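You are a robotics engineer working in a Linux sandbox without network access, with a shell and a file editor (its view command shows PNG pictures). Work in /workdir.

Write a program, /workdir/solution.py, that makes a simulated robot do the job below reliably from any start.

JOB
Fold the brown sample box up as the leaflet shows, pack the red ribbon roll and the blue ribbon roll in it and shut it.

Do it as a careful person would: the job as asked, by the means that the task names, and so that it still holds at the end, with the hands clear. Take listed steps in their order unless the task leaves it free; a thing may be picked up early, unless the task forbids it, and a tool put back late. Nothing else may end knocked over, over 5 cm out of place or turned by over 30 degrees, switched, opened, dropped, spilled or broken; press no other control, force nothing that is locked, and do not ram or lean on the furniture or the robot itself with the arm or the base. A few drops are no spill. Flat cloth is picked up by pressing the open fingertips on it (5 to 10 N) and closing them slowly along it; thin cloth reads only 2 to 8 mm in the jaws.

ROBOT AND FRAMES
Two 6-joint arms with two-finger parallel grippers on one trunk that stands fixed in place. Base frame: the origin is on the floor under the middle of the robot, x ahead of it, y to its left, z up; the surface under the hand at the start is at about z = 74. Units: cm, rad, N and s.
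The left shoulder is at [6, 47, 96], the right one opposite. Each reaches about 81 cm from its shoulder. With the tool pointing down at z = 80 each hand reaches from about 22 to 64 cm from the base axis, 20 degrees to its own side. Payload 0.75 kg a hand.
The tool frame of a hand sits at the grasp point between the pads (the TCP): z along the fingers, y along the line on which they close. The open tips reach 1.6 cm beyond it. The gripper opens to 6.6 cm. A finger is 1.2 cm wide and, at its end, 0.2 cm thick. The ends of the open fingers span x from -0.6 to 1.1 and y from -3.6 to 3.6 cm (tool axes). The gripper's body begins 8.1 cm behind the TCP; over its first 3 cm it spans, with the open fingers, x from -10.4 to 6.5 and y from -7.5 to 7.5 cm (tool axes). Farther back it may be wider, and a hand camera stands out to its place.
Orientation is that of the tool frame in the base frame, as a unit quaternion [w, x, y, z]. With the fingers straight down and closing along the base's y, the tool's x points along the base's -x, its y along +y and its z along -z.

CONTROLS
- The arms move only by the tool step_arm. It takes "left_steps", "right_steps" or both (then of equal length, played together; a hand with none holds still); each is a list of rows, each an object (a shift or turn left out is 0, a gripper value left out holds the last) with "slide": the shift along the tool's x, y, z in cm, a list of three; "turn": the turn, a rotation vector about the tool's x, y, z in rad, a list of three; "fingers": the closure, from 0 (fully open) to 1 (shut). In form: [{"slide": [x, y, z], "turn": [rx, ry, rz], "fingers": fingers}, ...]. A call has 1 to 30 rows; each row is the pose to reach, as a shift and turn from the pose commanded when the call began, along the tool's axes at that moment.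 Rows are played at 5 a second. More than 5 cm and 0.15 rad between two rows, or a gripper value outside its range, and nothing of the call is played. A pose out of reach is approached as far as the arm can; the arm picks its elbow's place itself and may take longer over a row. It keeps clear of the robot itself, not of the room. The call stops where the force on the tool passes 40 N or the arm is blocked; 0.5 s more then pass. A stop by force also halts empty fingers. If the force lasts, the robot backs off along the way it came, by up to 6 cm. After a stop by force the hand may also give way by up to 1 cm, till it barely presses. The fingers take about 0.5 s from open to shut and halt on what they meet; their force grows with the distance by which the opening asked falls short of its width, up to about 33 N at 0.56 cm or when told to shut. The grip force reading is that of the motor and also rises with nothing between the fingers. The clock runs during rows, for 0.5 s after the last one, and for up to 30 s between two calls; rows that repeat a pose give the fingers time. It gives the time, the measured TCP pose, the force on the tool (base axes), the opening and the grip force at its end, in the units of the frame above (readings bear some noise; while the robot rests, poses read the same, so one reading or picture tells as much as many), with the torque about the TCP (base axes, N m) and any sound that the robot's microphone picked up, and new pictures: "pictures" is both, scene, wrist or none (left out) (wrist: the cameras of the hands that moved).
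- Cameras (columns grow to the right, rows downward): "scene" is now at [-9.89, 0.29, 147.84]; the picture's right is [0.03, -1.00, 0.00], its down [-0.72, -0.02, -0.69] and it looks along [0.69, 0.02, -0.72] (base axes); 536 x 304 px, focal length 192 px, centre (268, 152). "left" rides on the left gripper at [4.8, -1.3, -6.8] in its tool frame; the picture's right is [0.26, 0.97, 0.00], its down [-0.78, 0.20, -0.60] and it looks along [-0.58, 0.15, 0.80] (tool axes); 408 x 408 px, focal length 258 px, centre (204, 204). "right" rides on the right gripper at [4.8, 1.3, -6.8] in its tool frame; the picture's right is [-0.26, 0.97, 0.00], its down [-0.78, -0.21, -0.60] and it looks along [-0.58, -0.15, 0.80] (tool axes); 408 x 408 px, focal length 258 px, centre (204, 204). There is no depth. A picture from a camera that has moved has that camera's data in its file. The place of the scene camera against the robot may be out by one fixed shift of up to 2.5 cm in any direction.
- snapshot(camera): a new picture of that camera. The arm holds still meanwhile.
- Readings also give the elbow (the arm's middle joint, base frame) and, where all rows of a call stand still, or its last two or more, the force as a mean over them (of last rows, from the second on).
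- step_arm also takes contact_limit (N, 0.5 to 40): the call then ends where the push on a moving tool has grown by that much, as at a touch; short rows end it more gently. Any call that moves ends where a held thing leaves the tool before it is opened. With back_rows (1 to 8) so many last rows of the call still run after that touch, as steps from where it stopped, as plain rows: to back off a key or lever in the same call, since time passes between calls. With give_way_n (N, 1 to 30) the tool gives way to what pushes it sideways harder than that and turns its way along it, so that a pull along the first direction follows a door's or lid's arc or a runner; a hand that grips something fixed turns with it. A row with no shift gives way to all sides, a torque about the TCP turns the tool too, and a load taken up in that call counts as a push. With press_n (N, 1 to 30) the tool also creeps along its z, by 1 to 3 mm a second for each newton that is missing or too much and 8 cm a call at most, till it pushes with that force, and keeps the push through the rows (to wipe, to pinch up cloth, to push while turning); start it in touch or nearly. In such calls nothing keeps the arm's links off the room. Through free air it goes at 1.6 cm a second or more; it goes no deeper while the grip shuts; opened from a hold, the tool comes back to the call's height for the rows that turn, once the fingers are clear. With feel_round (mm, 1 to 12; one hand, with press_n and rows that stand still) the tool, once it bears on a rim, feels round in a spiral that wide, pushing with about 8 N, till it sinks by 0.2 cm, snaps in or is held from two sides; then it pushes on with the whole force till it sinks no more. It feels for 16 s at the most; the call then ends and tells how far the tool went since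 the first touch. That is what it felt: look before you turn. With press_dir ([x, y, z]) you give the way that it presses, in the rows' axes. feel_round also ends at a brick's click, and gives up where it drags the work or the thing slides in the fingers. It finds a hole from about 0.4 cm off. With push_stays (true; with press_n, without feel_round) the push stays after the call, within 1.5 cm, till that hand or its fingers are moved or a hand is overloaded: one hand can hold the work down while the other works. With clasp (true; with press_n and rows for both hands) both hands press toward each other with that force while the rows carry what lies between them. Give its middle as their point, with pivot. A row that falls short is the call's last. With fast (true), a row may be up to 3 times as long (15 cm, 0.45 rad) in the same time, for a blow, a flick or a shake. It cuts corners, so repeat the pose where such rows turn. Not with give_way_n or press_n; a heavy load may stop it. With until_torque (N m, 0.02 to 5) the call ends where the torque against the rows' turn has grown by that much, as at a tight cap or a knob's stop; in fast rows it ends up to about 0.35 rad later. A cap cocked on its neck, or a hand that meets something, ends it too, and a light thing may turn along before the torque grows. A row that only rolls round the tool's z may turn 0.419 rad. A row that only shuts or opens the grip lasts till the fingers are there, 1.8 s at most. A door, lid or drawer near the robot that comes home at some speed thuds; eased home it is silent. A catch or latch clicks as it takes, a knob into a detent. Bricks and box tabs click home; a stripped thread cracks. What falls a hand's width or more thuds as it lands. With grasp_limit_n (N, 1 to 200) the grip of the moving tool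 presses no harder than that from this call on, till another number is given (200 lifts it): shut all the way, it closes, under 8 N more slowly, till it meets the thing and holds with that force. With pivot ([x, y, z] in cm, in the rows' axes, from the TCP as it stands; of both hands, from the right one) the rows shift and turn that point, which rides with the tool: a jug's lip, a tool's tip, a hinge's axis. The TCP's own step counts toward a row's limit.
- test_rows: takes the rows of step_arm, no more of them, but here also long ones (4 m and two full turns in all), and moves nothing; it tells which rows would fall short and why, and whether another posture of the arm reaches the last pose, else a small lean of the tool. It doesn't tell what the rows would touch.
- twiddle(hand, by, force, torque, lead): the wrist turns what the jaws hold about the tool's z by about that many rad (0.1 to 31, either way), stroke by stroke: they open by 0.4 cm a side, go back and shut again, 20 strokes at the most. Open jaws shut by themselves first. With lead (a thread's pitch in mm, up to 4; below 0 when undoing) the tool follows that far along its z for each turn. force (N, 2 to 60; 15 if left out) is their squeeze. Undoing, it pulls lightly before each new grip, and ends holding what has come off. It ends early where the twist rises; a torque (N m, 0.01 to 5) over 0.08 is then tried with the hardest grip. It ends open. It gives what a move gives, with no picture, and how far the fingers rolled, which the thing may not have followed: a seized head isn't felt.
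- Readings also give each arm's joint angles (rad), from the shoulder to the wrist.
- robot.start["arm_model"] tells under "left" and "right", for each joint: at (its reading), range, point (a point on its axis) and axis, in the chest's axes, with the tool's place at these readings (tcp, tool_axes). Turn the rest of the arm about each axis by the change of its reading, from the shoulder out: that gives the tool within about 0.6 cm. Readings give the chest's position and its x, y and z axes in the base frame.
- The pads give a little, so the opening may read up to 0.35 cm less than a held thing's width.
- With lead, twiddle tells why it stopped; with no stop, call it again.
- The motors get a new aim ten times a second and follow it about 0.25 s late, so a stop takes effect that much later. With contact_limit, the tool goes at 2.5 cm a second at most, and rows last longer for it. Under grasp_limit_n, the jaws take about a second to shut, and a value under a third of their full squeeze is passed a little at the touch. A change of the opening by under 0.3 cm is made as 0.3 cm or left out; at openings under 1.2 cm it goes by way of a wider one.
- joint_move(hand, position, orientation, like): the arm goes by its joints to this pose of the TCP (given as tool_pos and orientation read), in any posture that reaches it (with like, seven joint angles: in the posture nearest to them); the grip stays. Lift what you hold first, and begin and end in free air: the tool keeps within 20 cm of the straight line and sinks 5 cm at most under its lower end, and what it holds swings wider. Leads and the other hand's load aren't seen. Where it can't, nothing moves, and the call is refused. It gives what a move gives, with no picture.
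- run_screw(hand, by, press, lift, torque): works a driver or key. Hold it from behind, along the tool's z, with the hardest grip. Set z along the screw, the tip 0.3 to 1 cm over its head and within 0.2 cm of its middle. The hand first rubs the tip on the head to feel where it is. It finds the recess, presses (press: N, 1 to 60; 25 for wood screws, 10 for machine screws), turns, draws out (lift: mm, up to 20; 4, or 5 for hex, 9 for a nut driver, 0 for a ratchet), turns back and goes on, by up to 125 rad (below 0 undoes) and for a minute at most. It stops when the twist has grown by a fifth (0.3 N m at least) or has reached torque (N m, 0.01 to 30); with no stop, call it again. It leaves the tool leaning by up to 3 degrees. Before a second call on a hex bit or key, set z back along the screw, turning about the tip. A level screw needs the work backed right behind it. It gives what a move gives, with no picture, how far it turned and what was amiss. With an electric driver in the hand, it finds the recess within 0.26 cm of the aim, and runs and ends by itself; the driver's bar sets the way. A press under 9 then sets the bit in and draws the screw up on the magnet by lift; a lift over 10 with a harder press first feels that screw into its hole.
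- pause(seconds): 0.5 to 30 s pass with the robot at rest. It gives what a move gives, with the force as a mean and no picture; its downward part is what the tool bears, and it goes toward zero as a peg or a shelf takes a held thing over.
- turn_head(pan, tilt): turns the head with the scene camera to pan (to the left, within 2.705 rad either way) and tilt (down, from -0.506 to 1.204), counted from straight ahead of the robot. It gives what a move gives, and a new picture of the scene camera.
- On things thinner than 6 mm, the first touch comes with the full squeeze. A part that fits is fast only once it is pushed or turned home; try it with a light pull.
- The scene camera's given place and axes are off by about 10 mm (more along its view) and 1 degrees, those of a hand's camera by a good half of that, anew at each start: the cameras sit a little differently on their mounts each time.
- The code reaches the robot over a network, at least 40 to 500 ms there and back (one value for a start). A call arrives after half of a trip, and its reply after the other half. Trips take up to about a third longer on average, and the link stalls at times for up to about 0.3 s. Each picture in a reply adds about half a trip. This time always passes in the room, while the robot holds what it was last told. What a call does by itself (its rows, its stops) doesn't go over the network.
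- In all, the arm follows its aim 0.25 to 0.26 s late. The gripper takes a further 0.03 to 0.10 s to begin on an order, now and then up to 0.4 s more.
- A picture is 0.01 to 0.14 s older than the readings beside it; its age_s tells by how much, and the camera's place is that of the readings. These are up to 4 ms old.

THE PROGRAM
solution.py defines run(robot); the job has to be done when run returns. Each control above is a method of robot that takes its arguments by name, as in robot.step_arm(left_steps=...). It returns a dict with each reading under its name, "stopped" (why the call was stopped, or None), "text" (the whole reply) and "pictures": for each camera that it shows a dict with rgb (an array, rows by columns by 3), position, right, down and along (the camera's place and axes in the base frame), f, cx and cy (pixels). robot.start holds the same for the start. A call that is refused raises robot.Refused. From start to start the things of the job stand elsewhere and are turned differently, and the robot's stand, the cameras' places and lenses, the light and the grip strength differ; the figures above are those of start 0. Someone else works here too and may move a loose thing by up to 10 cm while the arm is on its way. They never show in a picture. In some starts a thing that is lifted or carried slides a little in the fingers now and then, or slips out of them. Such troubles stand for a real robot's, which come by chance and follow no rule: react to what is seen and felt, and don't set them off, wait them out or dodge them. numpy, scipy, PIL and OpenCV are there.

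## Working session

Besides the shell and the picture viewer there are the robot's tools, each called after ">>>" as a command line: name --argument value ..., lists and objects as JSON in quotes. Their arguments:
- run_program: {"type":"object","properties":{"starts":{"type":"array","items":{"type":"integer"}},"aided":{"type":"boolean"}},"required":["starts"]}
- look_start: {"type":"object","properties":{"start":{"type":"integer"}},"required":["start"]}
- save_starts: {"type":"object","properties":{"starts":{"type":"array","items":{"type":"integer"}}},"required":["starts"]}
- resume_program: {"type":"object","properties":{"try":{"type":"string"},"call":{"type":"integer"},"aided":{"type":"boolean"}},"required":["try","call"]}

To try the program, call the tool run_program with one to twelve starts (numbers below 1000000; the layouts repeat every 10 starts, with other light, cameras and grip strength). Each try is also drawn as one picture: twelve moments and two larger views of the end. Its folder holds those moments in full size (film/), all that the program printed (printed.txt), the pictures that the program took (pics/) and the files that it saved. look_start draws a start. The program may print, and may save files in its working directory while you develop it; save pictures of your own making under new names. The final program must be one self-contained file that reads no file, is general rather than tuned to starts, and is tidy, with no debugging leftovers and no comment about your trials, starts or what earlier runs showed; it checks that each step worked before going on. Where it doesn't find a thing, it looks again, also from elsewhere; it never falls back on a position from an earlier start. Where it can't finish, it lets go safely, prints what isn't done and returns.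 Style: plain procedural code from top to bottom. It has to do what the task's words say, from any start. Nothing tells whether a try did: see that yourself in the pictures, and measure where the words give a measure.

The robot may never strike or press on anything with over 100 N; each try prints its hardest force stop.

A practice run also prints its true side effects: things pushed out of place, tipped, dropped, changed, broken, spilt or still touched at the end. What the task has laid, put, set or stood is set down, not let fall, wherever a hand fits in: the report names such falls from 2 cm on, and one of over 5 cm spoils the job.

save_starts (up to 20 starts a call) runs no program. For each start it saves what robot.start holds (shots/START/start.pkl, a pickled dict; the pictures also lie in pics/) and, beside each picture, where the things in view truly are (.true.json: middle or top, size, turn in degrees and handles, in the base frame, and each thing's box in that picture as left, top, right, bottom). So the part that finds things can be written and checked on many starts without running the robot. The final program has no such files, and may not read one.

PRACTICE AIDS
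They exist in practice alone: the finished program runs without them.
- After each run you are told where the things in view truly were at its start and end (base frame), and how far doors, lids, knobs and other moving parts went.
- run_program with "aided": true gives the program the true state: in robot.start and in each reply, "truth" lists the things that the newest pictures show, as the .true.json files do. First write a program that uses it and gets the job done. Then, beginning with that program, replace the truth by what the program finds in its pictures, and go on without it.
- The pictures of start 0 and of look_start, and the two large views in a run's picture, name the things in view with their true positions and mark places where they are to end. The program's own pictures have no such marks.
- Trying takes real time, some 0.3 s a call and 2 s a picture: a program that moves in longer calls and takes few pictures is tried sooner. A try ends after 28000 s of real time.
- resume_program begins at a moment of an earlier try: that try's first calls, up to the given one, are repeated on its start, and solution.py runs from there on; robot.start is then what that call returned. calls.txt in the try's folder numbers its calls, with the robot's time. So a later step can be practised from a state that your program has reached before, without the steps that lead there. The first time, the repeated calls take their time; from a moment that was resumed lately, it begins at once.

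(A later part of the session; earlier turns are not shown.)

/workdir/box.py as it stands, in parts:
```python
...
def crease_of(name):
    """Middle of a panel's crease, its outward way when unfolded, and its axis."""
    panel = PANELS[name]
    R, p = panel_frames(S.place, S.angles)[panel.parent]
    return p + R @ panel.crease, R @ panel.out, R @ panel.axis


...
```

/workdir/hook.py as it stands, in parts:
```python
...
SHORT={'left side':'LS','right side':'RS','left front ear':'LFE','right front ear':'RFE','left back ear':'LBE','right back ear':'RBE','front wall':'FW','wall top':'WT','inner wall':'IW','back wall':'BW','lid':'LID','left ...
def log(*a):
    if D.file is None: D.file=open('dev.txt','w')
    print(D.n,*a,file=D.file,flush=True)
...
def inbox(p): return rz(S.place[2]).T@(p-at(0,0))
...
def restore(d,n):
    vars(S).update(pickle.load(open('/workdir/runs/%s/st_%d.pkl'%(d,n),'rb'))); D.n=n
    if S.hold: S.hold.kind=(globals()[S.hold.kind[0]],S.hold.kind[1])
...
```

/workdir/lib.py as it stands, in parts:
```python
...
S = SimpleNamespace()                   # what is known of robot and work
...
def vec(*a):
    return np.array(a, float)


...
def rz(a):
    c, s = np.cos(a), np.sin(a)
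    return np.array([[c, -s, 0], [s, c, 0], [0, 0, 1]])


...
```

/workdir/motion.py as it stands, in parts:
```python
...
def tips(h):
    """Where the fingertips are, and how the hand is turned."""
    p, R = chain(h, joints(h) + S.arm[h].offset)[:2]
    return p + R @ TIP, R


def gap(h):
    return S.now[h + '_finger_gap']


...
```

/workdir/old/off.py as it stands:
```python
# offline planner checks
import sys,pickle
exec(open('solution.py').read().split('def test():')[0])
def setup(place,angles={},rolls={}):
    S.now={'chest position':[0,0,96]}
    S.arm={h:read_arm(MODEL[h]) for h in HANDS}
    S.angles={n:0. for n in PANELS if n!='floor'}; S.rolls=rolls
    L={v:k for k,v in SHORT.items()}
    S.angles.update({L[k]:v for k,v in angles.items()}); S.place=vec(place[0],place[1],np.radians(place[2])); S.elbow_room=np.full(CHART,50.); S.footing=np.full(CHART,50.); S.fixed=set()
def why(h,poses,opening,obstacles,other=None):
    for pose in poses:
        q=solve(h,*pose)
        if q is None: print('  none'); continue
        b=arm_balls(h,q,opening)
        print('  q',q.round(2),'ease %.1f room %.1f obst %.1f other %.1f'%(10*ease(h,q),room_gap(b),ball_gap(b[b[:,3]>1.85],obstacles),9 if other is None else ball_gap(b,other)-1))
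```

>>> run_program --starts '[1,6]' --aided true

```text
start 1: the program ran to its end; ended at 751 s after 443 calls; force stops 0; side effects: none; picture: runs/068_start1/film.png
truly, at the start (base frame, cm): brown sample box middle [45.9, 3.9, 74.1], turned -178.0 degrees; ribbon roll middle [35.3, 30.0, 74.9], turned -91.0 degrees; brown sample box inside top [45.9, 3.8, 74.3], turned -178.0 degrees; ribbon roll middle [47.2, 32.2, 74.9], turned -73.0 degrees; brown sample box right front ear middle [35.4, 14.3, 74.1], turned to -0.0 degrees (shut 90.0, open 0.0); brown sample box inner wall middle [45.3, 20.1, 74.1], turned to 0.0 degrees (shut 90.0, open 0.0); brown sample box wall top middle [45.4, 17.3, 74.1], turned to -0.0 degrees (shut 90.0, open 0.0); brown sample box front wall middle [45.5, 14.6, 74.1], turned to -0.0 degrees (shut 90.0, open 0.0); brown sample box lid flap middle [47.2, -26.4, 74.1], turned to 0.0 degrees (shut 90.0, open 0.0); brown sample box right side middle [35.8, 3.5, 74.1], turned to -0.0 degrees (shut 90.0, open 0.0); brown sample box left front ear middle [55.6, 15.1, 74.1], turned to -0.0 degrees (shut 90.0, open 0.0); loom cam middle [45.8, -99.5, 74.6], turned 25.0 degrees
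truly, at the end (base frame, cm): brown sample box middle [40.0, 0.7, 74.2], turned 180.0 degrees; ribbon roll middle [35.3, 30.0, 74.9], turned -91.0 degrees; brown sample box inside top [40.0, 0.5, 74.3], turned 180.0 degrees; ribbon roll middle [47.2, 32.2, 74.9], turned -73.0 degrees; brown sample box lid flap middle [39.9, -29.7, 74.2], turned to 0.0 degrees (shut 90.0, open 0.0); brown sample box inner wall middle [40.1, 16.6, 75.3], turned to 27.7 degrees (shut 90.0, open 0.0); brown sample box right front ear middle [31.7, 11.4, 76.5], turned to -1.2 degrees (shut 90.0, open 0.0); brown sample box wall top middle [40.1, 14.1, 74.2], turned to -0.2 degrees (shut 90.0, open 0.0); brown sample box right lid wing middle [30.9, -20.3, 74.2], turned to 0.2 degrees (shut 90.0, open 0.0); brown sample box lid middle [40.0, -20.1, 74.1], turned to 0.0 degrees (shut 90.0, open 0.0); brown sample box front wall middle [40.1, 11.3, 74.2], turned to 0.2 degrees (shut 90.0, open 0.0); brown sample box left front ear middle [49.4, 11.4, 76.0], turned to -1.6 degrees (shut 90.0, open 0.0); brown sample box left lid wing middle [49.1, -20.4, 74.2], turned to 0.3 degrees (shut 90.0, open 0.0); brown sample box right back ear middle [34.3, -7.7, 77.2], turned to 78.3 degrees (shut 90.0, open 0.0); brown sample box right side middle [31.8, 0.7, 76.5], turned to 75.0 degrees (shut 90.0, open 0.0); brown sample box back wall middle [40.0, -10.0, 74.2], turned to -0.0 degrees (shut 90.0, open 0.0)
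truly, parts that move: brown sample box right front ear turns from 90 (shut) to 0 (open) degrees: -0 at the start, -10.5 to 0.2 on the way, -1.2 at the end; brown sample box inner wall turns from 90 (shut) to 0 (open) degrees: 0 at the start, 0 to 56.3 on the way, 27.7 at the end; brown sample box wall top turns from 90 (shut) to 0 (open) degrees: -0 at the start, -0.4 to 13.9 on the way, -0.2 at the end; brown sample box front wall turns from 90 (shut) to 0 (open) degrees: -0 at the start, -0.7 to 0.7 on the way, 0.2 at the end; brown sample box lid flap turns from 90 (shut) to 0 (open) degrees: 0 at the start, 0 to 0 on the way, 0 at the end; brown sample box right side turns from 90 (shut) to 0 (open) degrees: -0 at the start, -0 to 139.4 on the way, 75 at the end; brown sample box left front ear turns from 90 (shut) to 0 (open) degrees: -0 at the start, -16.8 to 0.3 on the way, -1.6 at the end; brown sample box right lid wing turns from 90 (shut) to 0 (open) degrees: 0 at the start, 0 to 0.2 on the way, 0.2 at the end
Stopped: the left back ear is not folded - not done: fold ears, fold front, fold lid edges, fold back wall, pack rolls, shut box

start 6: the program ran to its end; ended at 1514 s after 973 calls; force stops 3, the hardest at 44 N; side effects: none; picture: runs/068_start6/film.png
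truly, at the start (base frame, cm): brown sample box middle [41.6, -20.1, 74.1], turned 130.0 degrees; ribbon roll middle [46.8, 2.8, 74.9], turned -171.0 degrees; brown sample box inside top [41.5, -20.2, 74.3], turned 130.0 degrees; ribbon roll middle [61.0, -5.5, 74.9], turned -121.0 degrees; brown sample box left back ear middle [40.1, -34.6, 74.1], turned to 0.0 degrees (shut 90.0, open 0.0); brown sample box back wall middle [33.5, -27.0, 74.1], turned to -0.0 degrees (shut 90.0, open 0.0); brown sample box right front ear middle [43.2, -5.4, 74.1], turned to -0.0 degrees (shut 90.0, open 0.0); brown sample box left lid wing middle [31.5, -40.6, 74.1], turned to 0.0 degrees (shut 90.0, open 0.0); brown sample box lid middle [25.8, -33.5, 74.1], turned to 0.0 degrees (shut 90.0, open 0.0); brown sample box left side middle [48.1, -27.8, 74.1], turned to -0.0 degrees (shut 90.0, open 0.0); brown sample box right side middle [35.0, -12.4, 74.1], turned to -0.0 degrees (shut 90.0, open 0.0); brown sample box right back ear middle [27.0, -19.2, 74.1], turned to 0.0 degrees (shut 90.0, open 0.0); brown sample box right lid wing middle [19.7, -26.8, 74.1], turned to 0.0 degrees (shut 90.0, open 0.0); box leaflet middle [61.7, -45.5, 87.3], turned -145.0 degrees; brown sample box front wall middle [49.7, -13.2, 74.1], turned to -0.0 degrees (shut 90.0, open 0.0); brown sample box wall top middle [51.8, -11.4, 74.1], turned to -0.0 degrees (shut 90.0, open 0.0)
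truly, at the end (base frame, cm): brown sample box middle [39.7, -2.2, 74.1], turned -170.0 degrees; ribbon roll middle [59.1, 9.7, 74.9], turned -125.0 degrees; brown sample box inside top [39.7, -2.3, 74.3], turned -170.0 degrees; ribbon roll middle [61.0, -5.5, 74.9], turned -121.0 degrees; brown sample box right lid wing middle [34.4, -24.5, 74.2], turned to 0.0 degrees (shut 90.0, open 0.0); brown sample box lid flap middle [45.0, -32.1, 74.2], turned to 0.0 degrees (shut 90.0, open 0.0); brown sample box inner wall middle [38.0, 7.1, 80.8], turned to -6.4 degrees (shut 90.0, open 0.0); brown sample box wall top middle [37.8, 8.5, 78.4], turned to 72.2 degrees (shut 90.0, open 0.0); brown sample box lid middle [43.3, -22.6, 74.1], turned to 0.0 degrees (shut 90.0, open 0.0); brown sample box front wall middle [38.0, 7.3, 76.2], turned to 54.5 degrees (shut 90.0, open 0.0); brown sample box right front ear middle [33.1, 5.1, 77.1], turned to 80.5 degrees (shut 90.0, open 0.0); brown sample box left front ear middle [43.4, 6.9, 77.0], turned to 80.9 degrees (shut 90.0, open 0.0); brown sample box right back ear middle [35.8, -11.4, 77.0], turned to 77.4 degrees (shut 90.0, open 0.0); brown sample box left lid wing middle [52.3, -21.3, 74.2], turned to 0.1 degrees (shut 90.0, open 0.0); brown sample box back wall middle [41.5, -12.6, 74.1], turned to -0.0 degrees (shut 90.0, open 0.0); brown sample box left back ear middle [46.5, -9.5, 77.0], turned to 76.6 degrees (shut 90.0, open 0.0)
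truly, parts that move: brown sample box left back ear turns from 90 (shut) to 0 (open) degrees: 0 at the start, -12.1 to 151.9 on the way, 76.6 at the end; brown sample box back wall turns from 90 (shut) to 0 (open) degrees: -0 at the start, -0.1 to 0.4 on the way, -0 at the end; brown sample box right front ear turns from 90 (shut) to 0 (open) degrees: -0 at the start, -14.1 to 152.7 on the way, 80.5 at the end; brown sample box left lid wing turns from 90 (shut) to 0 (open) degrees: 0 at the start, 0 to 0.2 on the way, 0.1 at the end; brown sample box lid turns from 90 (shut) to 0 (open) degrees: 0 at the start, -0.4 to 0.2 on the way, 0 at the end; brown sample box left side turns from 90 (shut) to 0 (open) degrees: -0 at the start, -0 to 141.1 on the way, 80.6 at the end; brown sample box right side turns from 90 (shut) to 0 (open) degrees: -0 at the start, -0 to 141.4 on the way, 79.9 at the end; brown sample box right back ear turns from 90 (shut) to 0 (open) degrees: 0 at the start, -14.1 to 153 on the way, 77.4 at the end
Stopped: the inner wall is not latched - not done: fold front, fold lid edges, fold back wall, pack rolls, shut box
```

```bash
cd /workdir; cat runs/068_start1/dev.txt | cut -c1-130; echo; cat runs/068_start6/dev.txt | cut -c1-150 | head -110
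```

```text
61 stroke right side
61 drag [-3.  0.  0.]
76 look t102 (42.3 4.5 186) e(0.2 0.5 1) cpu2
103 look t149 (42.9 4.7 186) e(0.2 0.4 1) RS=12/18 cpu2
103 stroke right side
126 look t190 (44.0 5.0 186) e(0.2 0.5 0) RS=23/29 cpu2
126 stroke right side
151 look t232 (44.5 5.4 186) e(0.1 0.5 1) RS=73/73 cpu4
151 stroke left side
151 drag [-3.  0.  0.]
167 look t259 (40.4 5.6 188) e(0.1 0.4 1) cpu2
196 look t310 (40.2 5.2 190) e(0.2 0.4 1) cpu2
196 stroke left side
228 look t366 (39.7 5.5 192) e(0.1 0.4 0) LS=22/19 cpu2
228 stroke left side
255 look t414 (38.8 5.5 192) e(0.1 0.4 1) LS=29/28 cpu3
255 stroke left side
284 look t465 (38.2 6.0 193) e(0.1 0.4 1) LS=67/68 cpu1
284 stroke inner wall
313 look t514 (38.6 4.5 194) e(0.0 0.4 0) IW=15/16 cpu2
313 stroke inner wall
334 look t552 (39.2 3.3 196) e(0.0 0.3 1) IW=29/28 cpu2
334 carry [40.    0.    3.14]
347 look t573 (39.9 -0.2 180) e(0.1 0.4 1) WT=-4/-0 cpu2
347 push_side 1 1 149
357 look t589 (40.5 -1.1 180) e(0.1 0.3 1) WT=2/-0 IW=26/28 cpu1
379 look t621 (40.6 -1.2 180) e(0.0 0.4 1) RS=81/80 LFE=-5/0 cpu1
379 push_side -1 1 149
403 look t657 (40.8 -1.3 180) e(0.1 0.4 1) LS=42/49 cpu3
403 fold_ear 1 1
423 look t688 (40.9 -1.4 180) e(0.2 0.4 1) LS=44/49 RS=75/75 RBE=77/79 cpu1
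423 fold_ear -1 1
423   score -0.2 right
423 UPSET in fold_ear ['push_along:1360', 'feasible:2037', 'feasible:1063']
423 withdraw
431 look t699 (40.2 1.1 181) e(0.2 0.4 1) FW=1/0 WT=-3/-0 cpu2
431 fold_ear -1 1
431   score -0.1 left
431 UPSET in fold_ear ['arrange:1140', 'feasible:2037', 'feasible:1063']
431 withdraw
435 look t719 (40.2 1.1 181) e(0.2 0.4 1) WT=-5/-0 cpu2
435 fold_ear -1 1
435   score -0.1 left
435 UPSET in fold_ear ['arrange:1140', 'feasible:2037', 'feasible:1063']
435 withdraw
439 look t736 (40.2 1.1 181) e(0.2 0.4 1) WT=-5/-0 cpu2
439 fold_ear -1 1
439   score -0.1 left
439 UPSET in fold_ear ['arrange:1140', 'feasible:2037', 'feasible:1063']
439 withdraw
443 look t750 (40.2 1.1 181) e(0.2 0.4 1) WT=-5/-0 cpu2
443 withdraw
443 end real 391

111 move_roll red [60.  8. 74.]
135 look t162 (41.1 -19.6 493) e(0.0 -0.3 -0) cpu2
139 look t168 (41.1 -19.6 493) e(0.0 -0.3 -0) cpu2
143 look t174 (41.1 -19.6 493) e(0.0 -0.3 -0) cpu2
147 look t180 (41.2 -19.6 493) e(0.1 -0.3 -0) cpu2
147 stroke left side
175 look t224 (40.9 -19.9 492) e(0.0 -0.3 -0) cpu2
175 stroke left side
205 look t275 (40.2 -19.7 490) e(-0.0 -0.3 0) LS=12/13 cpu2
205 stroke left side
230 look t317 (40.3 -20.0 487) e(0.1 -0.3 0) LS=23/24 cpu2
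230 stroke left side
256 look t361 (40.1 -19.4 487) e(0.0 -0.3 0) LS=31/32 cpu2
256 stroke left side
285 look t408 (41.1 -19.3 486) e(0.1 -0.4 -0) LS=74/73 cpu2
285 stroke right side
315 look t456 (40.9 -19.5 489) e(0.0 -0.3 0) RS=5/6 cpu1
315 stroke right side
346 look t507 (40.6 -19.9 495) e(0.0 -0.2 -0) RS=16/22 LFE=-4/-0 cpu1
346 stroke right side
371 look t548 (40.3 -20.0 500) e(-0.0 -0.3 -0) RS=22/28 LFE=-6/-0 cpu2
371 stroke right side
399 look t594 (39.4 -20.0 503) e(-0.0 -0.3 -0) RS=72/72 LFE=-6/-0 cpu4
399 stroke inner wall
399 drag [-3.  0.  0.]
414 look t616 (35.3 -19.7 504) e(-0.1 -0.2 0) cpu2
441 look t663 (34.9 -21.4 508) e(-0.1 -0.2 0) WT=5 IW=3 cpu2
441 stroke inner wall
464 look t702 (34.8 -23.0 511) e(-0.2 -0.3 0) WT=9 IW=7 cpu2
464 stroke inner wall
487 look t742 (34.6 -24.7 514) e(-0.1 -0.2 0) WT=13 IW=10 cpu2
487 stroke inner wall
511 look t782 (34.8 -26.0 518) e(-0.1 -0.3 1) WT=24 IW=37 cpu3
511 carry [40.   -8.    3.14]
524 look t805 (39.8 -7.8 540) e(-0.0 -0.3 0) WT=23/0 IW=35/63 RW=5/0 cpu2
524 push_side 1 1 149
534 look t821 (40.1 -8.3 540) e(-0.1 -0.2 0) WT=18/0 IW=38/63 RW=10 cpu1
556 look t852 (40.3 -8.6 540) e(-0.1 -0.3 0) RS=79/80 WT=12/0 IW=42/62 RW=11/0 cpu1
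556 push_side -1 1 149
578 look t881 (40.3 -8.7 540) e(-0.2 -0.3 0) LS=81/81 WT=12/0 IW=44/62 RW=10/0 cpu1
578 fold_ear 1 1
598 look t907 (40.4 -8.8 540) e(-0.1 -0.3 0) RS=74/75 RFE=4/-1 RBE=74/78 WT=11/0 IW=45/62 RW=8/0 cpu2
598 fold_ear -1 1
618 look t934 (40.5 -8.8 540) e(-0.1 -0.2 0) LS=77/76 RFE=1/-1 LBE=75/77 RBE=74/78 WT=13/0 IW=42/62 RW=8/0 cpu1
618 fold_ear 1 -1
621 drag [-3.  0.  0.]
625 UPSET in drag ['drag:1088', 'approach:1045', 'arrive:1040']
625 UPSET in fold_ear ['drag:1088', 'approach:1045', 'arrive:1040']
625 withdraw
632 look t956 (39.9 -7.9 541) e(-0.1 -0.2 -0) FW=2/0 WT=13/0 IW=42/62 RW=7/0 cpu2
632 fold_ear 1 -1
632 drag [3. 3. 0.]
646 look t980 (43.0 -4.9 540) e(-0.1 -0.2 1) WT=12/0 IW=41/62 RW=7/0 cpu4
646   arrange plan_end 0.6 cpu8
656 look t998 (43.5 -4.2 540) e(-0.1 -0.1 1) RBE=74/78 WT=12/0 LID=-1/-0 RW=4/0 cpu1
676 look t1027 (43.7 -4.0 540) e(-0.0 0.0 -0) LS=72/76 RFE=76/78 RBE=72/78 WT=13/0 cpu2
676 fold_ear -1 -1
696 look t1056 (43.8 -3.9 540) e(-0.0 -0.0 -0) LFE=77/78 RFE=79/78 RBE=72/78 WT=-0/-1 BW=4/0 LID=-6/-0 cpu3
696 push_side 1 -1 97
708 look t1077 (43.8 -3.9 540) e(-0.0 -0.1 0) RS=81/80 RBE=77/78 LID=-6/-0 cpu2
708 push_side -1 -1 97
708   score 0.4 left
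722 look t1101 (43.8 -3.8 540) e(-0.1 -0.0 0) LS=62/64 LFE=73/74 LID=-6/-0 cpu2
722 raise_front
738 look t1128 (43.9 -3.6 540) e(-0.0 0.1 0) LFE=77/78 FW=43/40 WT=3/1 IW=28 BW=5/0 LID=-6/-0 cpu2
738 roll_over
818 look t1252 (39.4 -4.3 546) e(-0.0 -0.3 0) LS=79/81 RS=83/80 LFE=88/81 RFE=83/81 LBE=75/77 RBE=73/78 FW=54/55 WT=39/42 IW=36/38 BW=-1/0 LID=1/-0 RW
818 push_side 1 -1 97
828 look t1273 (39.7 -3.5 546) e(-0.1 0.1 0) RS=84/80 LFE=93/81 RFE=86/80 RBE=71/78 BW=2/0 LID=-2/-0 RW=4/0 cpu3
838 look t1293 (39.8 -3.3 546) e(-0.1 0.1 0) LFE=91/81 RFE=86/80 RBE=68/78 BW=5/0 LID=-5/-0 RW=5/0 cpu2
838 push_side -1 -1 97
848 look t1311 (39.4 -3.0 549) e(-0.2 0.1 1) LS=75/79 RS=84/78 LFE=91/80 RFE=85/80 RBE=67/78 WT=32/34 IW=27/25 BW=5/0 LID=-6/-0 cpu2
848 roll_over
855 STOP ['roll_over'] step_arm stopped in row 3 (left hand): the force on the tool passed its limit at 40 N (the readings are from after the 
855 UPSET in roll_over ['strive:2045', 'strive:319', 'play:260']
855 withdraw
866 look t1340 (39.3 -3.6 549) e(-0.1 -0.2 0) LS=78/81 LFE=83/81 RBE=74/78 FW=50/54 WT=31/60 IW=34/-1 BW=1/0 LID=-2/-0 cpu3
866 push_side 1 -1 97
876 look t1357 (39.6 -3.0 549) e(-0.2 0.0 0) RS=85/80 RFE=85/80 RBE=73/78 FW=54/54 WT=31/60 IW=31/-1 cpu1
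879 REACH left hand out of reach, approached as far as the arm can
880 REACH left hand out of reach, approached as far as the arm can
881 REACH left hand out of reach, approached as far as the arm can
888 look t1376 (39.7 -2.8 549) e(-0.2 0.1 0) RS=85/80 RFE=85/80 RBE=72/78 WT=30/60 IW=32/-1 BW=4/0 LID=-5/-0 cpu2
888 push_side -1 -1 97
902 look t1398 (39.7 -2.6 550) e(-0.1 0.1 -0) RS=85/80 RFE=89/80 RBE=71/78 WT=29/60 IW=32/-1 BW=5/0 LID=-6/-0 cpu2
902 roll_over
909 STOP ['roll_over'] step_arm stopped in row 1 (left hand): the force on the tool passed its limit at 44 N (the readings are from after the 
909 UPSET in roll_over ['strive:2045', 'strive:319', 'play:260']
909 withdraw
920 look t1427 (39.6 -3.1 549) e(-0.1 -0.2 0) RFE=83/80 RBE=73/78 WT=33/71 IW=35/-6 BW=0/0 LID=-1/-0 cpu4
920 push_side 1 -1 97
930 look t1445 (39.9 -2.4 549) e(-0.2 -0.0 0) RS=85/80 RFE=85/80 RBE=72/78 WT=33/71 IW=35/-6 cpu2
933 REACH left hand out of reach, approached as far as the arm can
934 REACH left hand out of reach, approached as far as the arm can
935 REACH left hand out of reach, approached as far as the arm can
942 look t1464 (40.0 -2.3 550) e(-0.1 0.0 1) RS=86/80 RFE=86/80 RBE=86/78 WT=34/71 IW=34/-6 BW=5/0 LID=-6/-0 cpu2
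942 push_side -1 -1 97
956 look t1486 (39.9 -2.0 550) e(-0.1 0.1 0) LS=76/80 RS=85/80 RFE=86/80 RBE=86/77 WT=34/71 IW=34/-6 BW=6/0 LID=-6/-0 cpu2
956 roll_over
962 STOP ['roll_over'] step_arm stopped in row 4 (left hand): the force on the tool passed its limit at 40 N (the readings are from after the 
962 UPSET in roll_over ['strive:2045', 'strive:319', 'play:260']
962 withdraw
973 look t1513 (39.5 -2.4 550) e(-0.2 -0.2 0) LFE=86/81 RBE=73/77 WT=34/72 IW=36/-6 BW=-0/-0 LID=0/0 RW=4/0 cpu7
973 withdraw
973 end real 777
```

```bash
cd /workdir && cat > lg.py <<'E'
import sys,glob
from off import *
def folder(tag):
    a,*b=tag.split('_'); return [d for d in sorted(glob.glob('runs/%03d_*'%int(a))) if not b or d.endswith('start'+b[0])][0].split('/')[-1]
def load(d): return pickle.load(open('runs/%s/log.pkl'%d,'rb'))
def last_state(d,a):
    ns=sorted(int(f.split('_')[-1][:-4]) for f in glob.glob('runs/%s/st_*.pkl'%d)); n=max([n for n in ns if n<=a] or ns[:1]); restore(d,n); return n
if __name__=='__main__':
    d=folder(sys.argv[1]); a,b=int(sys.argv[2]),int(sys.argv[3]); last_state(d,a)
    for i,name,k,r in load(d):
        if a<i<=b and 't' in r and name in('step_arm','joint_move'):
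            h=k.get('hand') or ('left' if 'left_steps' in k else 'right')
            S.now=r; p,R=tips(h); B=rz(S.place[2]); g=gap(h)
            print(i,h[0],len(k.get(h+'_steps',[])),'p%s'%round(k.get('press_n',0)),*([inbox(p).round(1)] if g<.3 else [inbox(p+R[:,1]*g/2).round(1),inbox(p-R[:,1]*g/2).round(1)]),'z',np.degrees(np.arcsin((B.T@R[:,2])[:2])).round(0),'g%.1f'%g,'F',(B.T@vec(*r[h+'_force'])).round(0),*(['M',(B.T@vec(*r[h+'_moment']))[:2].round(2)] if len(sys.argv)>4 else []),'STOP' if r.get('stopped') else '')
E
python lg.py 68_1 379 398; echo; python lg.py 68_6 708 718; echo; python lg.py 68_1 167 192 m
```

```text
380 r 0 p0 [-13.7   6.7   9.7] [-13.7   0.2  10.9] z [-15. -10.] g6.6 F [12.  9. -0.] 
381 r 6 p0 [-13.7   3.5   1.4] z [-15. -10.] g0.0 F [-2. -2.  3.] 
382 r 6 p0 [-11.2   3.8   3. ] z [-15. -10.] g0.0 F [-11.  -9.  -4.] 
383 r 3 p0 [-9.9  3.9  3.5] z [-15.  -9.] g0.0 F [-11.  -9.  -3.] 
384 r 3 p0 [-8.7  3.9  3.8] z [-15.  -9.] g0.0 F [-11.  -8.  -3.] 
385 r 3 p0 [-7.4  3.8  3.8] z [-15. -10.] g0.0 F [-12.  -8.  -4.] 
386 r 2 p0 [-6.6  3.8  3.5] z [-16. -10.] g0.0 F [-11.  -8.  -3.] 
387 r 2 p0 [-5.5  3.3  3.7] z [-16. -10.] g0.0 F [-10.  -5.  -0.] 
388 r 2 p0 [-5.6  3.3  3.3] z [-17. -11.] g0.0 F [-6. -1.  8.] 
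389 r 2 p0 [-5.5  3.4  3. ] z [-17. -11.] g0.0 F [-6.  2.  9.] 
390 r 1 p0 [-5.2  3.4  3.1] z [-17. -11.] g0.0 F [-10.  -4.   5.] 
391 r 4 p0 [-5.7  3.1  4.4] z [-16. -10.] g0.0 F [7. 7. 5.] 
392 r 2 p0 [-6.2  3.1  4.6] z [-15. -10.] g0.0 F [10.  8. 10.] 
393 r 2 p0 [-7.5  3.1  5.1] z [-16. -11.] g0.0 F [ 7.  6. 10.] 
394 r 2 p0 [-8.9  3.1  5.2] z [-16. -11.] g0.0 F [6. 5. 9.] 
395 r 2 p0 [-10.2   3.2   5. ] z [-16. -11.] g0.0 F [5. 5. 7.] 
396 r 2 p0 [-11.5   3.3   4.1] z [-16. -10.] g0.0 F [7. 6. 6.] 
397 r 5 p0 [-13.6   3.4   1.5] z [-15. -10.] g0.0 F [10.  9.  4.] 
398 r 6 p0 [-13.6   3.5  10.1] z [-15. -10.] g0.0 F [-0. -1. -4.] 

709 l 0 p0 [-14.6  -1.   12.8] [-14.6  -6.    8.6] z [-15.  38.] g6.6 F [12. -8.  2.] 
710 l 6 p0 [-14.6  -3.5   1.8] z [-15.  38.] g0.0 F [10. -8.  4.] 
711 l 6 p0 [-12.1  -4.    2.9] z [-15.  38.] g0.0 F [-13.   8.  -5.] 
712 l 5 p0 [-10.2  -3.9   4.3] z [-16.  38.] g0.0 F [-10.   7.  -4.] 
713 l 1 p0 [-10.1  -3.9   4.4] z [-16.  38.] g0.0 F [-12.   6.  -4.] 
714 l 1 p0 [-10.   -3.9   4.5] z [-17.  38.] g0.0 F [-11.   6.  -1.] 
715 l 5 p0 [-11.9  -3.3   4. ] z [-15.  39.] g0.0 F [ 8. -5.  5.] 
716 l 5 p0 [-14.7  -3.3   2.2] z [-15.  39.] g0.0 F [10. -7.  6.] 
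717 l 6 p0 [-14.4  -3.5  10.2] z [-15.  38.] g0.0 F [-0. -0. -5.] 
718 l 0 p0 [ 10.9 -34.8  23. ] z [-15.  62.] g0.0 F [-5. -0. -2.] 

168 l 0 p0 [-13.1  -2.1   8.8] [-6.5 -2.1  9.4] z [ 5. 10.] g6.6 F [ 9. -9.  0.] M [ 0.06 -0.06] 
170 l 6 p0 [-12.9  -2.    0.6] [-6.4 -2.1  1.2] z [ 5. 10.] g6.6 F [-2.  2.  2.] M [-0.11 -0.04] 
171 l 8 p6 [-12.9  -2.    0.3] [-6.4 -2.   0.8] z [ 5. 10.] g6.5 F [ 9. -8. 10.] M [-0.09  0.3 ] 
172 l 4 p14 [-12.9  -2.    0.2] [-6.5 -2.   0.7] z [ 4. 11.] g6.5 F [-2. -0. 16.] M [-0.41  0.29] 
173 l 4 p23 [-12.9  -2.    0.2] [-6.5 -2.   0.6] z [ 4. 11.] g6.5 F [ 2. -3. 21.] M [-0.54  0.44] 
174 l 2 p23 [-13.   -2.    0.3] [-6.6 -2.   0.7] z [ 3. 12.] g6.4 F [ 4. -5. 25.] M [-0.53  0.4 ] 
175 l 2 p23 [-13.   -2.    0.3] [-6.6 -2.   0.6] z [ 3. 12.] g6.5 F [ 3. -3. 24.] M [-0.52  0.34] 
176 l 2 p23 [-13.   -2.    0.3] [-6.5 -2.   0.5] z [ 2. 12.] g6.5 F [ 2. -4. 24.] M [-0.53  0.4 ] 
177 l 2 p23 [-12.9  -2.    0.2] [-6.4 -2.   0.5] z [ 2. 12.] g6.5 F [ 3. -4. 25.] M [-0.5   0.14] 
178 l 2 p23 [-13.1  -2.    0.3] [-6.5 -2.   0.5] z [ 2. 12.] g6.6 F [-1. -2. 25.] M [-0.42 -1.23] 
179 l 7 p23 [-12.7  -1.9   0.4] [-6.7 -1.9  0.5] z [ 1. 12.] g6.0 F [-4.  1. 20.] M [-0.36 -0.85] 
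180 l 4 p23 [-12.7  -1.9   0.5] [-6.6 -1.9  0.5] z [-0. 13.] g6.0 F [-7.  3. 22.] M [-0.33 -0.86] 
181 l 4 p23 [-12.7  -1.9   0.6] [-6.7 -1.9  0.5] z [-1. 14.] g6.0 F [-10.   4.  24.] M [-0.33 -0.83] 
182 l 4 p23 [-12.7  -2.    0.7] [-6.7 -1.9  0.5] z [-2. 14.] g6.0 F [-14.   7.  23.] M [-0.25 -0.78] 
183 l 4 p23 [-12.5  -2.1   0.7] [-6.5 -1.9  0.5] z [-2. 15.] g6.0 F [-16.   8.  25.] M [-0.28 -0.82] 
184 l 4 p23 [-12.1  -2.2   0.7] [-6.1 -2.   0.5] z [-3. 15.] g6.0 F [-17.   7.  26.] M [-0.24 -0.87] 
185 l 9 p23 [-7.1 -1.7  0.8] [-6.3 -1.7  0.6] z [-14.  14.] g0.8 F [ 2. -8. 28.] M [-0.34  0.07] 
186 l 11 p23 [-6.9 -1.8  0.7] [-6.3 -1.8  0.5] z [-14.  14.] g0.7 F [-2. -2. 24.] M [-0.32 -0.1 ] 
187 l 5 p7 [-6.9 -1.8  0.7] [-6.2 -1.8  0.5] z [-13.  12.] g0.7 F [ 0. -2. 10.] M [0.09 0.16] 
188 l 16 p7 [-11.6  -2.    0.8] [-5.  -2.   0.6] z [-2. 11.] g6.6 F [ 6. -6. 10.] M [-0.04 -0.28] 
189 l 4 p7 [-12.7  -1.5   0.7] [-6.1 -1.6  0.5] z [-1. 11.] g6.6 F [10. -8. 10.] M [-0.01 -0.26] 
190 l 6 p0 [-12.9  -3.    6.8] [-6.3 -3.1  6.9] z [1. 9.] g6.6 F [-0.  1. -4.] M [0.07 0.04] 
191 l 0 p0 [-12.9  -3.1   6.7] [-6.3 -3.2  6.8] z [1. 8.] g6.6 F [-9.  8. -2.] M [ 0.09 -0.02] 
192 l 0 p0 [  7.  -26.1  22.6] [  0.5 -26.3  23.6] z [-6. 57.] g6.6 F [-6.  1. -1.] M [0.01 0.03] 
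```

```bash
cd /workdir && cat > lg2.py <<'E'
from lg import *
# compact stroke view: outer-inner height (mm, along roll), gap, moment, inner x
d=folder(sys.argv[1]); L=load(d)
lines=[l.split() for l in open('runs/%s/dev.txt'%d)]
for j,l in enumerate(lines):
    if l[1]=='stroke':
        name=' '.join(x for x in l[2:] if not x.isdigit()); rest=lines[j+1:]
        a=int(l[0])
        if rest[0][1]=='drag': a=int(rest[1][0]); rest=rest[2:]
        e=[x for x in rest if x[1]=='look'][0]; b=int(e[0])
        if len(sys.argv)>2 and str(a) not in sys.argv[2:]: continue
        last_state(d,a); crease,out,axis=crease_of('wall top' if name=='inner wall' else name); row=[]
        for i,n,k,r in L:
            if a<i<=b and n=='step_arm' and k.get('press_n',0)>20:
                h='left' if 'left_steps' in k else 'right'; S.now=r; p,R=tips(h); g=gap(h); c=R[:,1]*np.sign(R[:,1]@out)
                row.append('%.1f|%.1f|%.1f|%.1f'%((p-c*g/2-crease)@out,np.degrees(np.arcsin(c[2]/np.cross(axis,out)[2])),g,vec(*r[h+'_moment'])@axis))
        print(a,name,h,'was %.0f'%S.angles[name],'lean %.0f'%np.degrees(np.arcsin(R[:,2]@axis)),'->',*[x for x in e if x.split('=')[0]==SHORT[name]]); print('   ',*row)
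E
python lg2.py 68_1 | cut -c1-420; python lg2.py 68_6 147 175 205 285 315| cut -c1-420
```

```text
76 right side left was -1 lean -20 -> RS=12/18
    -0.9|-5.2|6.6|1.1 -0.9|-4.9|6.6|0.8 -0.9|-4.1|6.6|0.8 -0.9|-3.9|6.6|0.8 -0.9|-2.9|6.6|0.7 -0.9|-2.6|6.6|0.5 -1.0|-2.3|6.5|-0.6 -0.9|-2.3|5.8|-0.6 -1.3|-2.2|5.8|-0.6 -1.4|11.2|5.7|-0.8 -1.1|24.4|5.2|-0.5 -0.6|36.8|4.7|-0.5 -0.6|37.2|4.6|-0.3
103 right side left was 12 lean -20 -> RS=23/29
    -1.0|-0.2|6.4|-0.6 -0.9|0.1|5.4|-0.5 -1.1|0.3|5.3|-0.5 -1.6|0.3|5.3|-0.4 -1.8|13.5|5.2|-0.6 -1.5|27.1|4.7|-0.4 -1.4|36.5|4.4|-0.3 -1.5|36.8|4.4|-0.2
126 right side left was 23 lean -20 -> RS=73/73
    -1.3|-0.1|6.5|-0.6 -1.0|-0.1|4.6|-0.4 -1.1|-0.5|2.3|-0.4 -1.1|-0.1|1.2|-0.2 -1.3|0.2|1.2|-0.2 -1.6|0.3|1.2|-0.3 -1.9|13.8|1.1|-0.2 -1.9|27.3|0.9|-0.2 -2.0|36.3|0.8|-0.1 -2.0|36.5|0.8|-0.0
167 left side left was 1 lean 14 ->
    -1.1|-3.9|6.5|0.4 -1.0|-3.5|6.4|0.4 -1.0|-3.1|6.5|0.3 -1.1|-2.4|6.5|0.4 -1.2|-2.2|6.5|0.1 -1.1|-1.6|6.6|-1.2 -0.9|-0.9|6.0|-0.8 -1.0|0.0|6.0|-0.9 -0.9|0.8|6.0|-0.8 -0.9|1.6|6.0|-0.8 -1.1|1.9|6.0|-0.8 -1.5|2.1|6.0|-0.9 -1.3|14.2|0.8|0.1 -1.3|14.2|0.7|-0.1
196 left side left was 3 lean 13 -> LS=22/19
    -1.1|-4.2|6.5|0.5 -1.0|-3.5|6.5|0.4 -1.2|-3.2|6.5|0.4 -1.1|-2.6|6.5|0.4 -1.1|-1.9|6.5|-0.4 -1.1|-1.5|6.6|-1.2 -0.9|-0.8|6.0|-0.7 -0.9|-0.1|6.0|-0.9 -1.0|0.7|6.0|-0.8 -1.0|1.5|6.0|-0.8 -1.2|1.8|6.0|-0.7 -1.4|2.1|6.0|-0.8 -1.5|15.6|5.9|-0.8 -1.6|28.9|5.6|-0.2 -1.7|36.8|5.0|-0.0 -1.6|36.9|4.6|-0.2
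228 left side left was 22 lean 13 -> LS=29/28
    -1.3|1.4|6.6|-1.0 -0.8|3.1|5.6|-0.4 -0.5|3.9|5.3|-0.7 -0.7|4.5|5.3|-0.7 -0.8|4.7|5.3|-0.6 -1.0|5.0|5.3|-0.6 -1.4|5.0|5.3|-0.7 -1.6|18.7|5.2|-0.5 -1.9|31.4|4.8|-0.1 -2.3|36.8|4.3|0.1 -2.4|36.9|4.3|-0.0
255 left side left was 29 lean 13 -> LS=67/68
    -1.5|1.7|6.5|-1.0 -0.8|3.2|5.2|-0.4 -0.5|3.7|4.5|-0.5 -0.5|3.5|2.5|-0.3 -0.6|3.6|1.1|-0.3 -0.5|4.1|1.0|-0.3 -0.6|4.6|1.0|-0.2 -0.7|4.8|1.0|-0.3 -1.0|5.1|1.0|-0.3 -1.2|18.4|0.9|-0.1 -2.1|31.7|0.8|0.1 -2.2|36.4|0.8|0.1 -2.3|36.8|0.8|0.1
284 inner wall left was 0 lean 1 -> IW=15/16
    -0.8|-6.3|6.6|1.2 -0.7|-6.1|6.5|0.7 -0.7|-5.1|6.5|0.8 -0.7|-4.5|6.5|0.8 -0.7|-3.9|6.5|0.8 -0.7|-3.2|6.5|0.7 -0.8|-2.6|6.6|0.7 -0.8|-2.3|6.6|-0.3 -0.6|-2.2|6.0|-0.6 -0.9|-1.7|6.0|-0.8 -1.6|-1.4|6.0|-0.7 -1.8|12.4|5.9|-0.7 -1.9|26.4|5.8|-0.4 -1.8|37.3|5.0|-0.2 -1.8|37.3|4.8|-0.2
313 inner wall left was 15 lean 1 -> IW=29/28
    -0.5|0.2|6.5|-0.6 -0.5|0.6|5.4|-0.6 -1.2|0.7|5.4|-0.5 -1.5|14.1|5.3|-0.5 -1.5|28.2|4.9|-0.3 -1.6|37.0|4.5|-0.2 -1.7|37.1|4.5|-0.1
147 left side right was -1 lean -1 ->
    -1.2|-4.8|6.5|0.9 -1.2|-4.5|6.5|0.7 -1.1|-3.8|6.5|0.7 -1.2|-2.9|6.5|0.6 -1.1|-2.5|6.5|0.5 -1.1|-2.2|6.6|-0.9 -1.2|-1.9|6.1|-0.8 -1.2|-1.5|6.1|-0.9 -1.2|-1.2|6.1|-0.7 -1.3|-1.2|6.1|-0.8 -2.2|-1.1|6.0|-0.6 -2.7|11.7|3.2|-0.3 -2.5|11.1|0.5|0.1
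175 left side right was -0 lean 2 -> LS=12/13
    -1.2|-4.8|6.5|0.8 -1.1|-4.5|6.5|0.8 -1.2|-3.6|6.5|0.7 -1.2|-3.3|6.5|0.7 -1.2|-2.6|6.5|0.5 -1.2|-2.3|6.6|-0.9 -1.2|-2.3|6.1|-0.8 -1.2|-1.9|6.1|-1.0 -1.2|-1.5|6.1|-0.9 -1.4|-1.4|6.1|-0.9 -1.9|-1.0|6.1|-0.7 -2.6|11.7|5.9|-0.8 -2.6|25.0|5.7|-0.5 -3.1|35.2|0.9|0.1 -3.1|36.0|0.9|0.3
205 left side right was 12 lean 2 -> LS=23/24
    -1.0|1.4|6.6|-0.8 -1.0|1.9|5.8|-0.7 -1.0|2.2|5.8|-0.7 -1.2|2.2|5.8|-0.6 -2.1|2.1|5.7|-0.4 -2.3|15.0|5.5|-0.5 -2.4|28.6|5.2|-0.3 -2.8|36.0|4.5|-0.4 -2.9|36.0|4.5|-0.4
285 right side right was 1 lean 5 -> RS=5/6
    -0.9|-4.7|6.5|0.7 -0.9|-4.6|6.5|0.7 -0.9|-3.9|6.5|0.6 -0.9|-3.2|6.5|0.7 -0.9|-2.5|6.5|0.6 -0.9|-2.4|6.5|-0.3 -0.8|-2.3|5.9|-1.0 -0.8|-1.8|5.9|-0.9 -0.8|-1.4|5.9|-0.8 -0.9|-1.1|5.9|-0.8 -1.0|-1.0|5.9|-0.8 -1.3|-1.0|5.9|-0.8 -1.6|12.0|5.8|-0.8 -2.8|24.4|1.1|-0.1 -2.8|24.4|0.4|-0.0
315 right side right was 5 lean 4 -> RS=16/22
    -0.8|-4.6|6.5|0.8 -0.8|-4.5|6.5|0.7 -0.8|-3.6|6.5|0.7 -0.9|-3.3|6.5|0.7 -0.9|-2.6|6.5|0.7 -0.9|-2.2|6.5|-0.8 -0.8|-2.2|5.8|-0.9 -0.8|-1.7|5.8|-0.9 -0.8|-1.3|5.8|-0.8 -0.9|-1.1|5.7|-0.7 -1.2|-1.0|5.7|-0.8 -1.3|12.1|5.7|-0.6 -2.0|25.0|5.5|-0.4 -2.1|36.3|4.8|-0.4 -2.0|36.6|4.6|-0.2
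```

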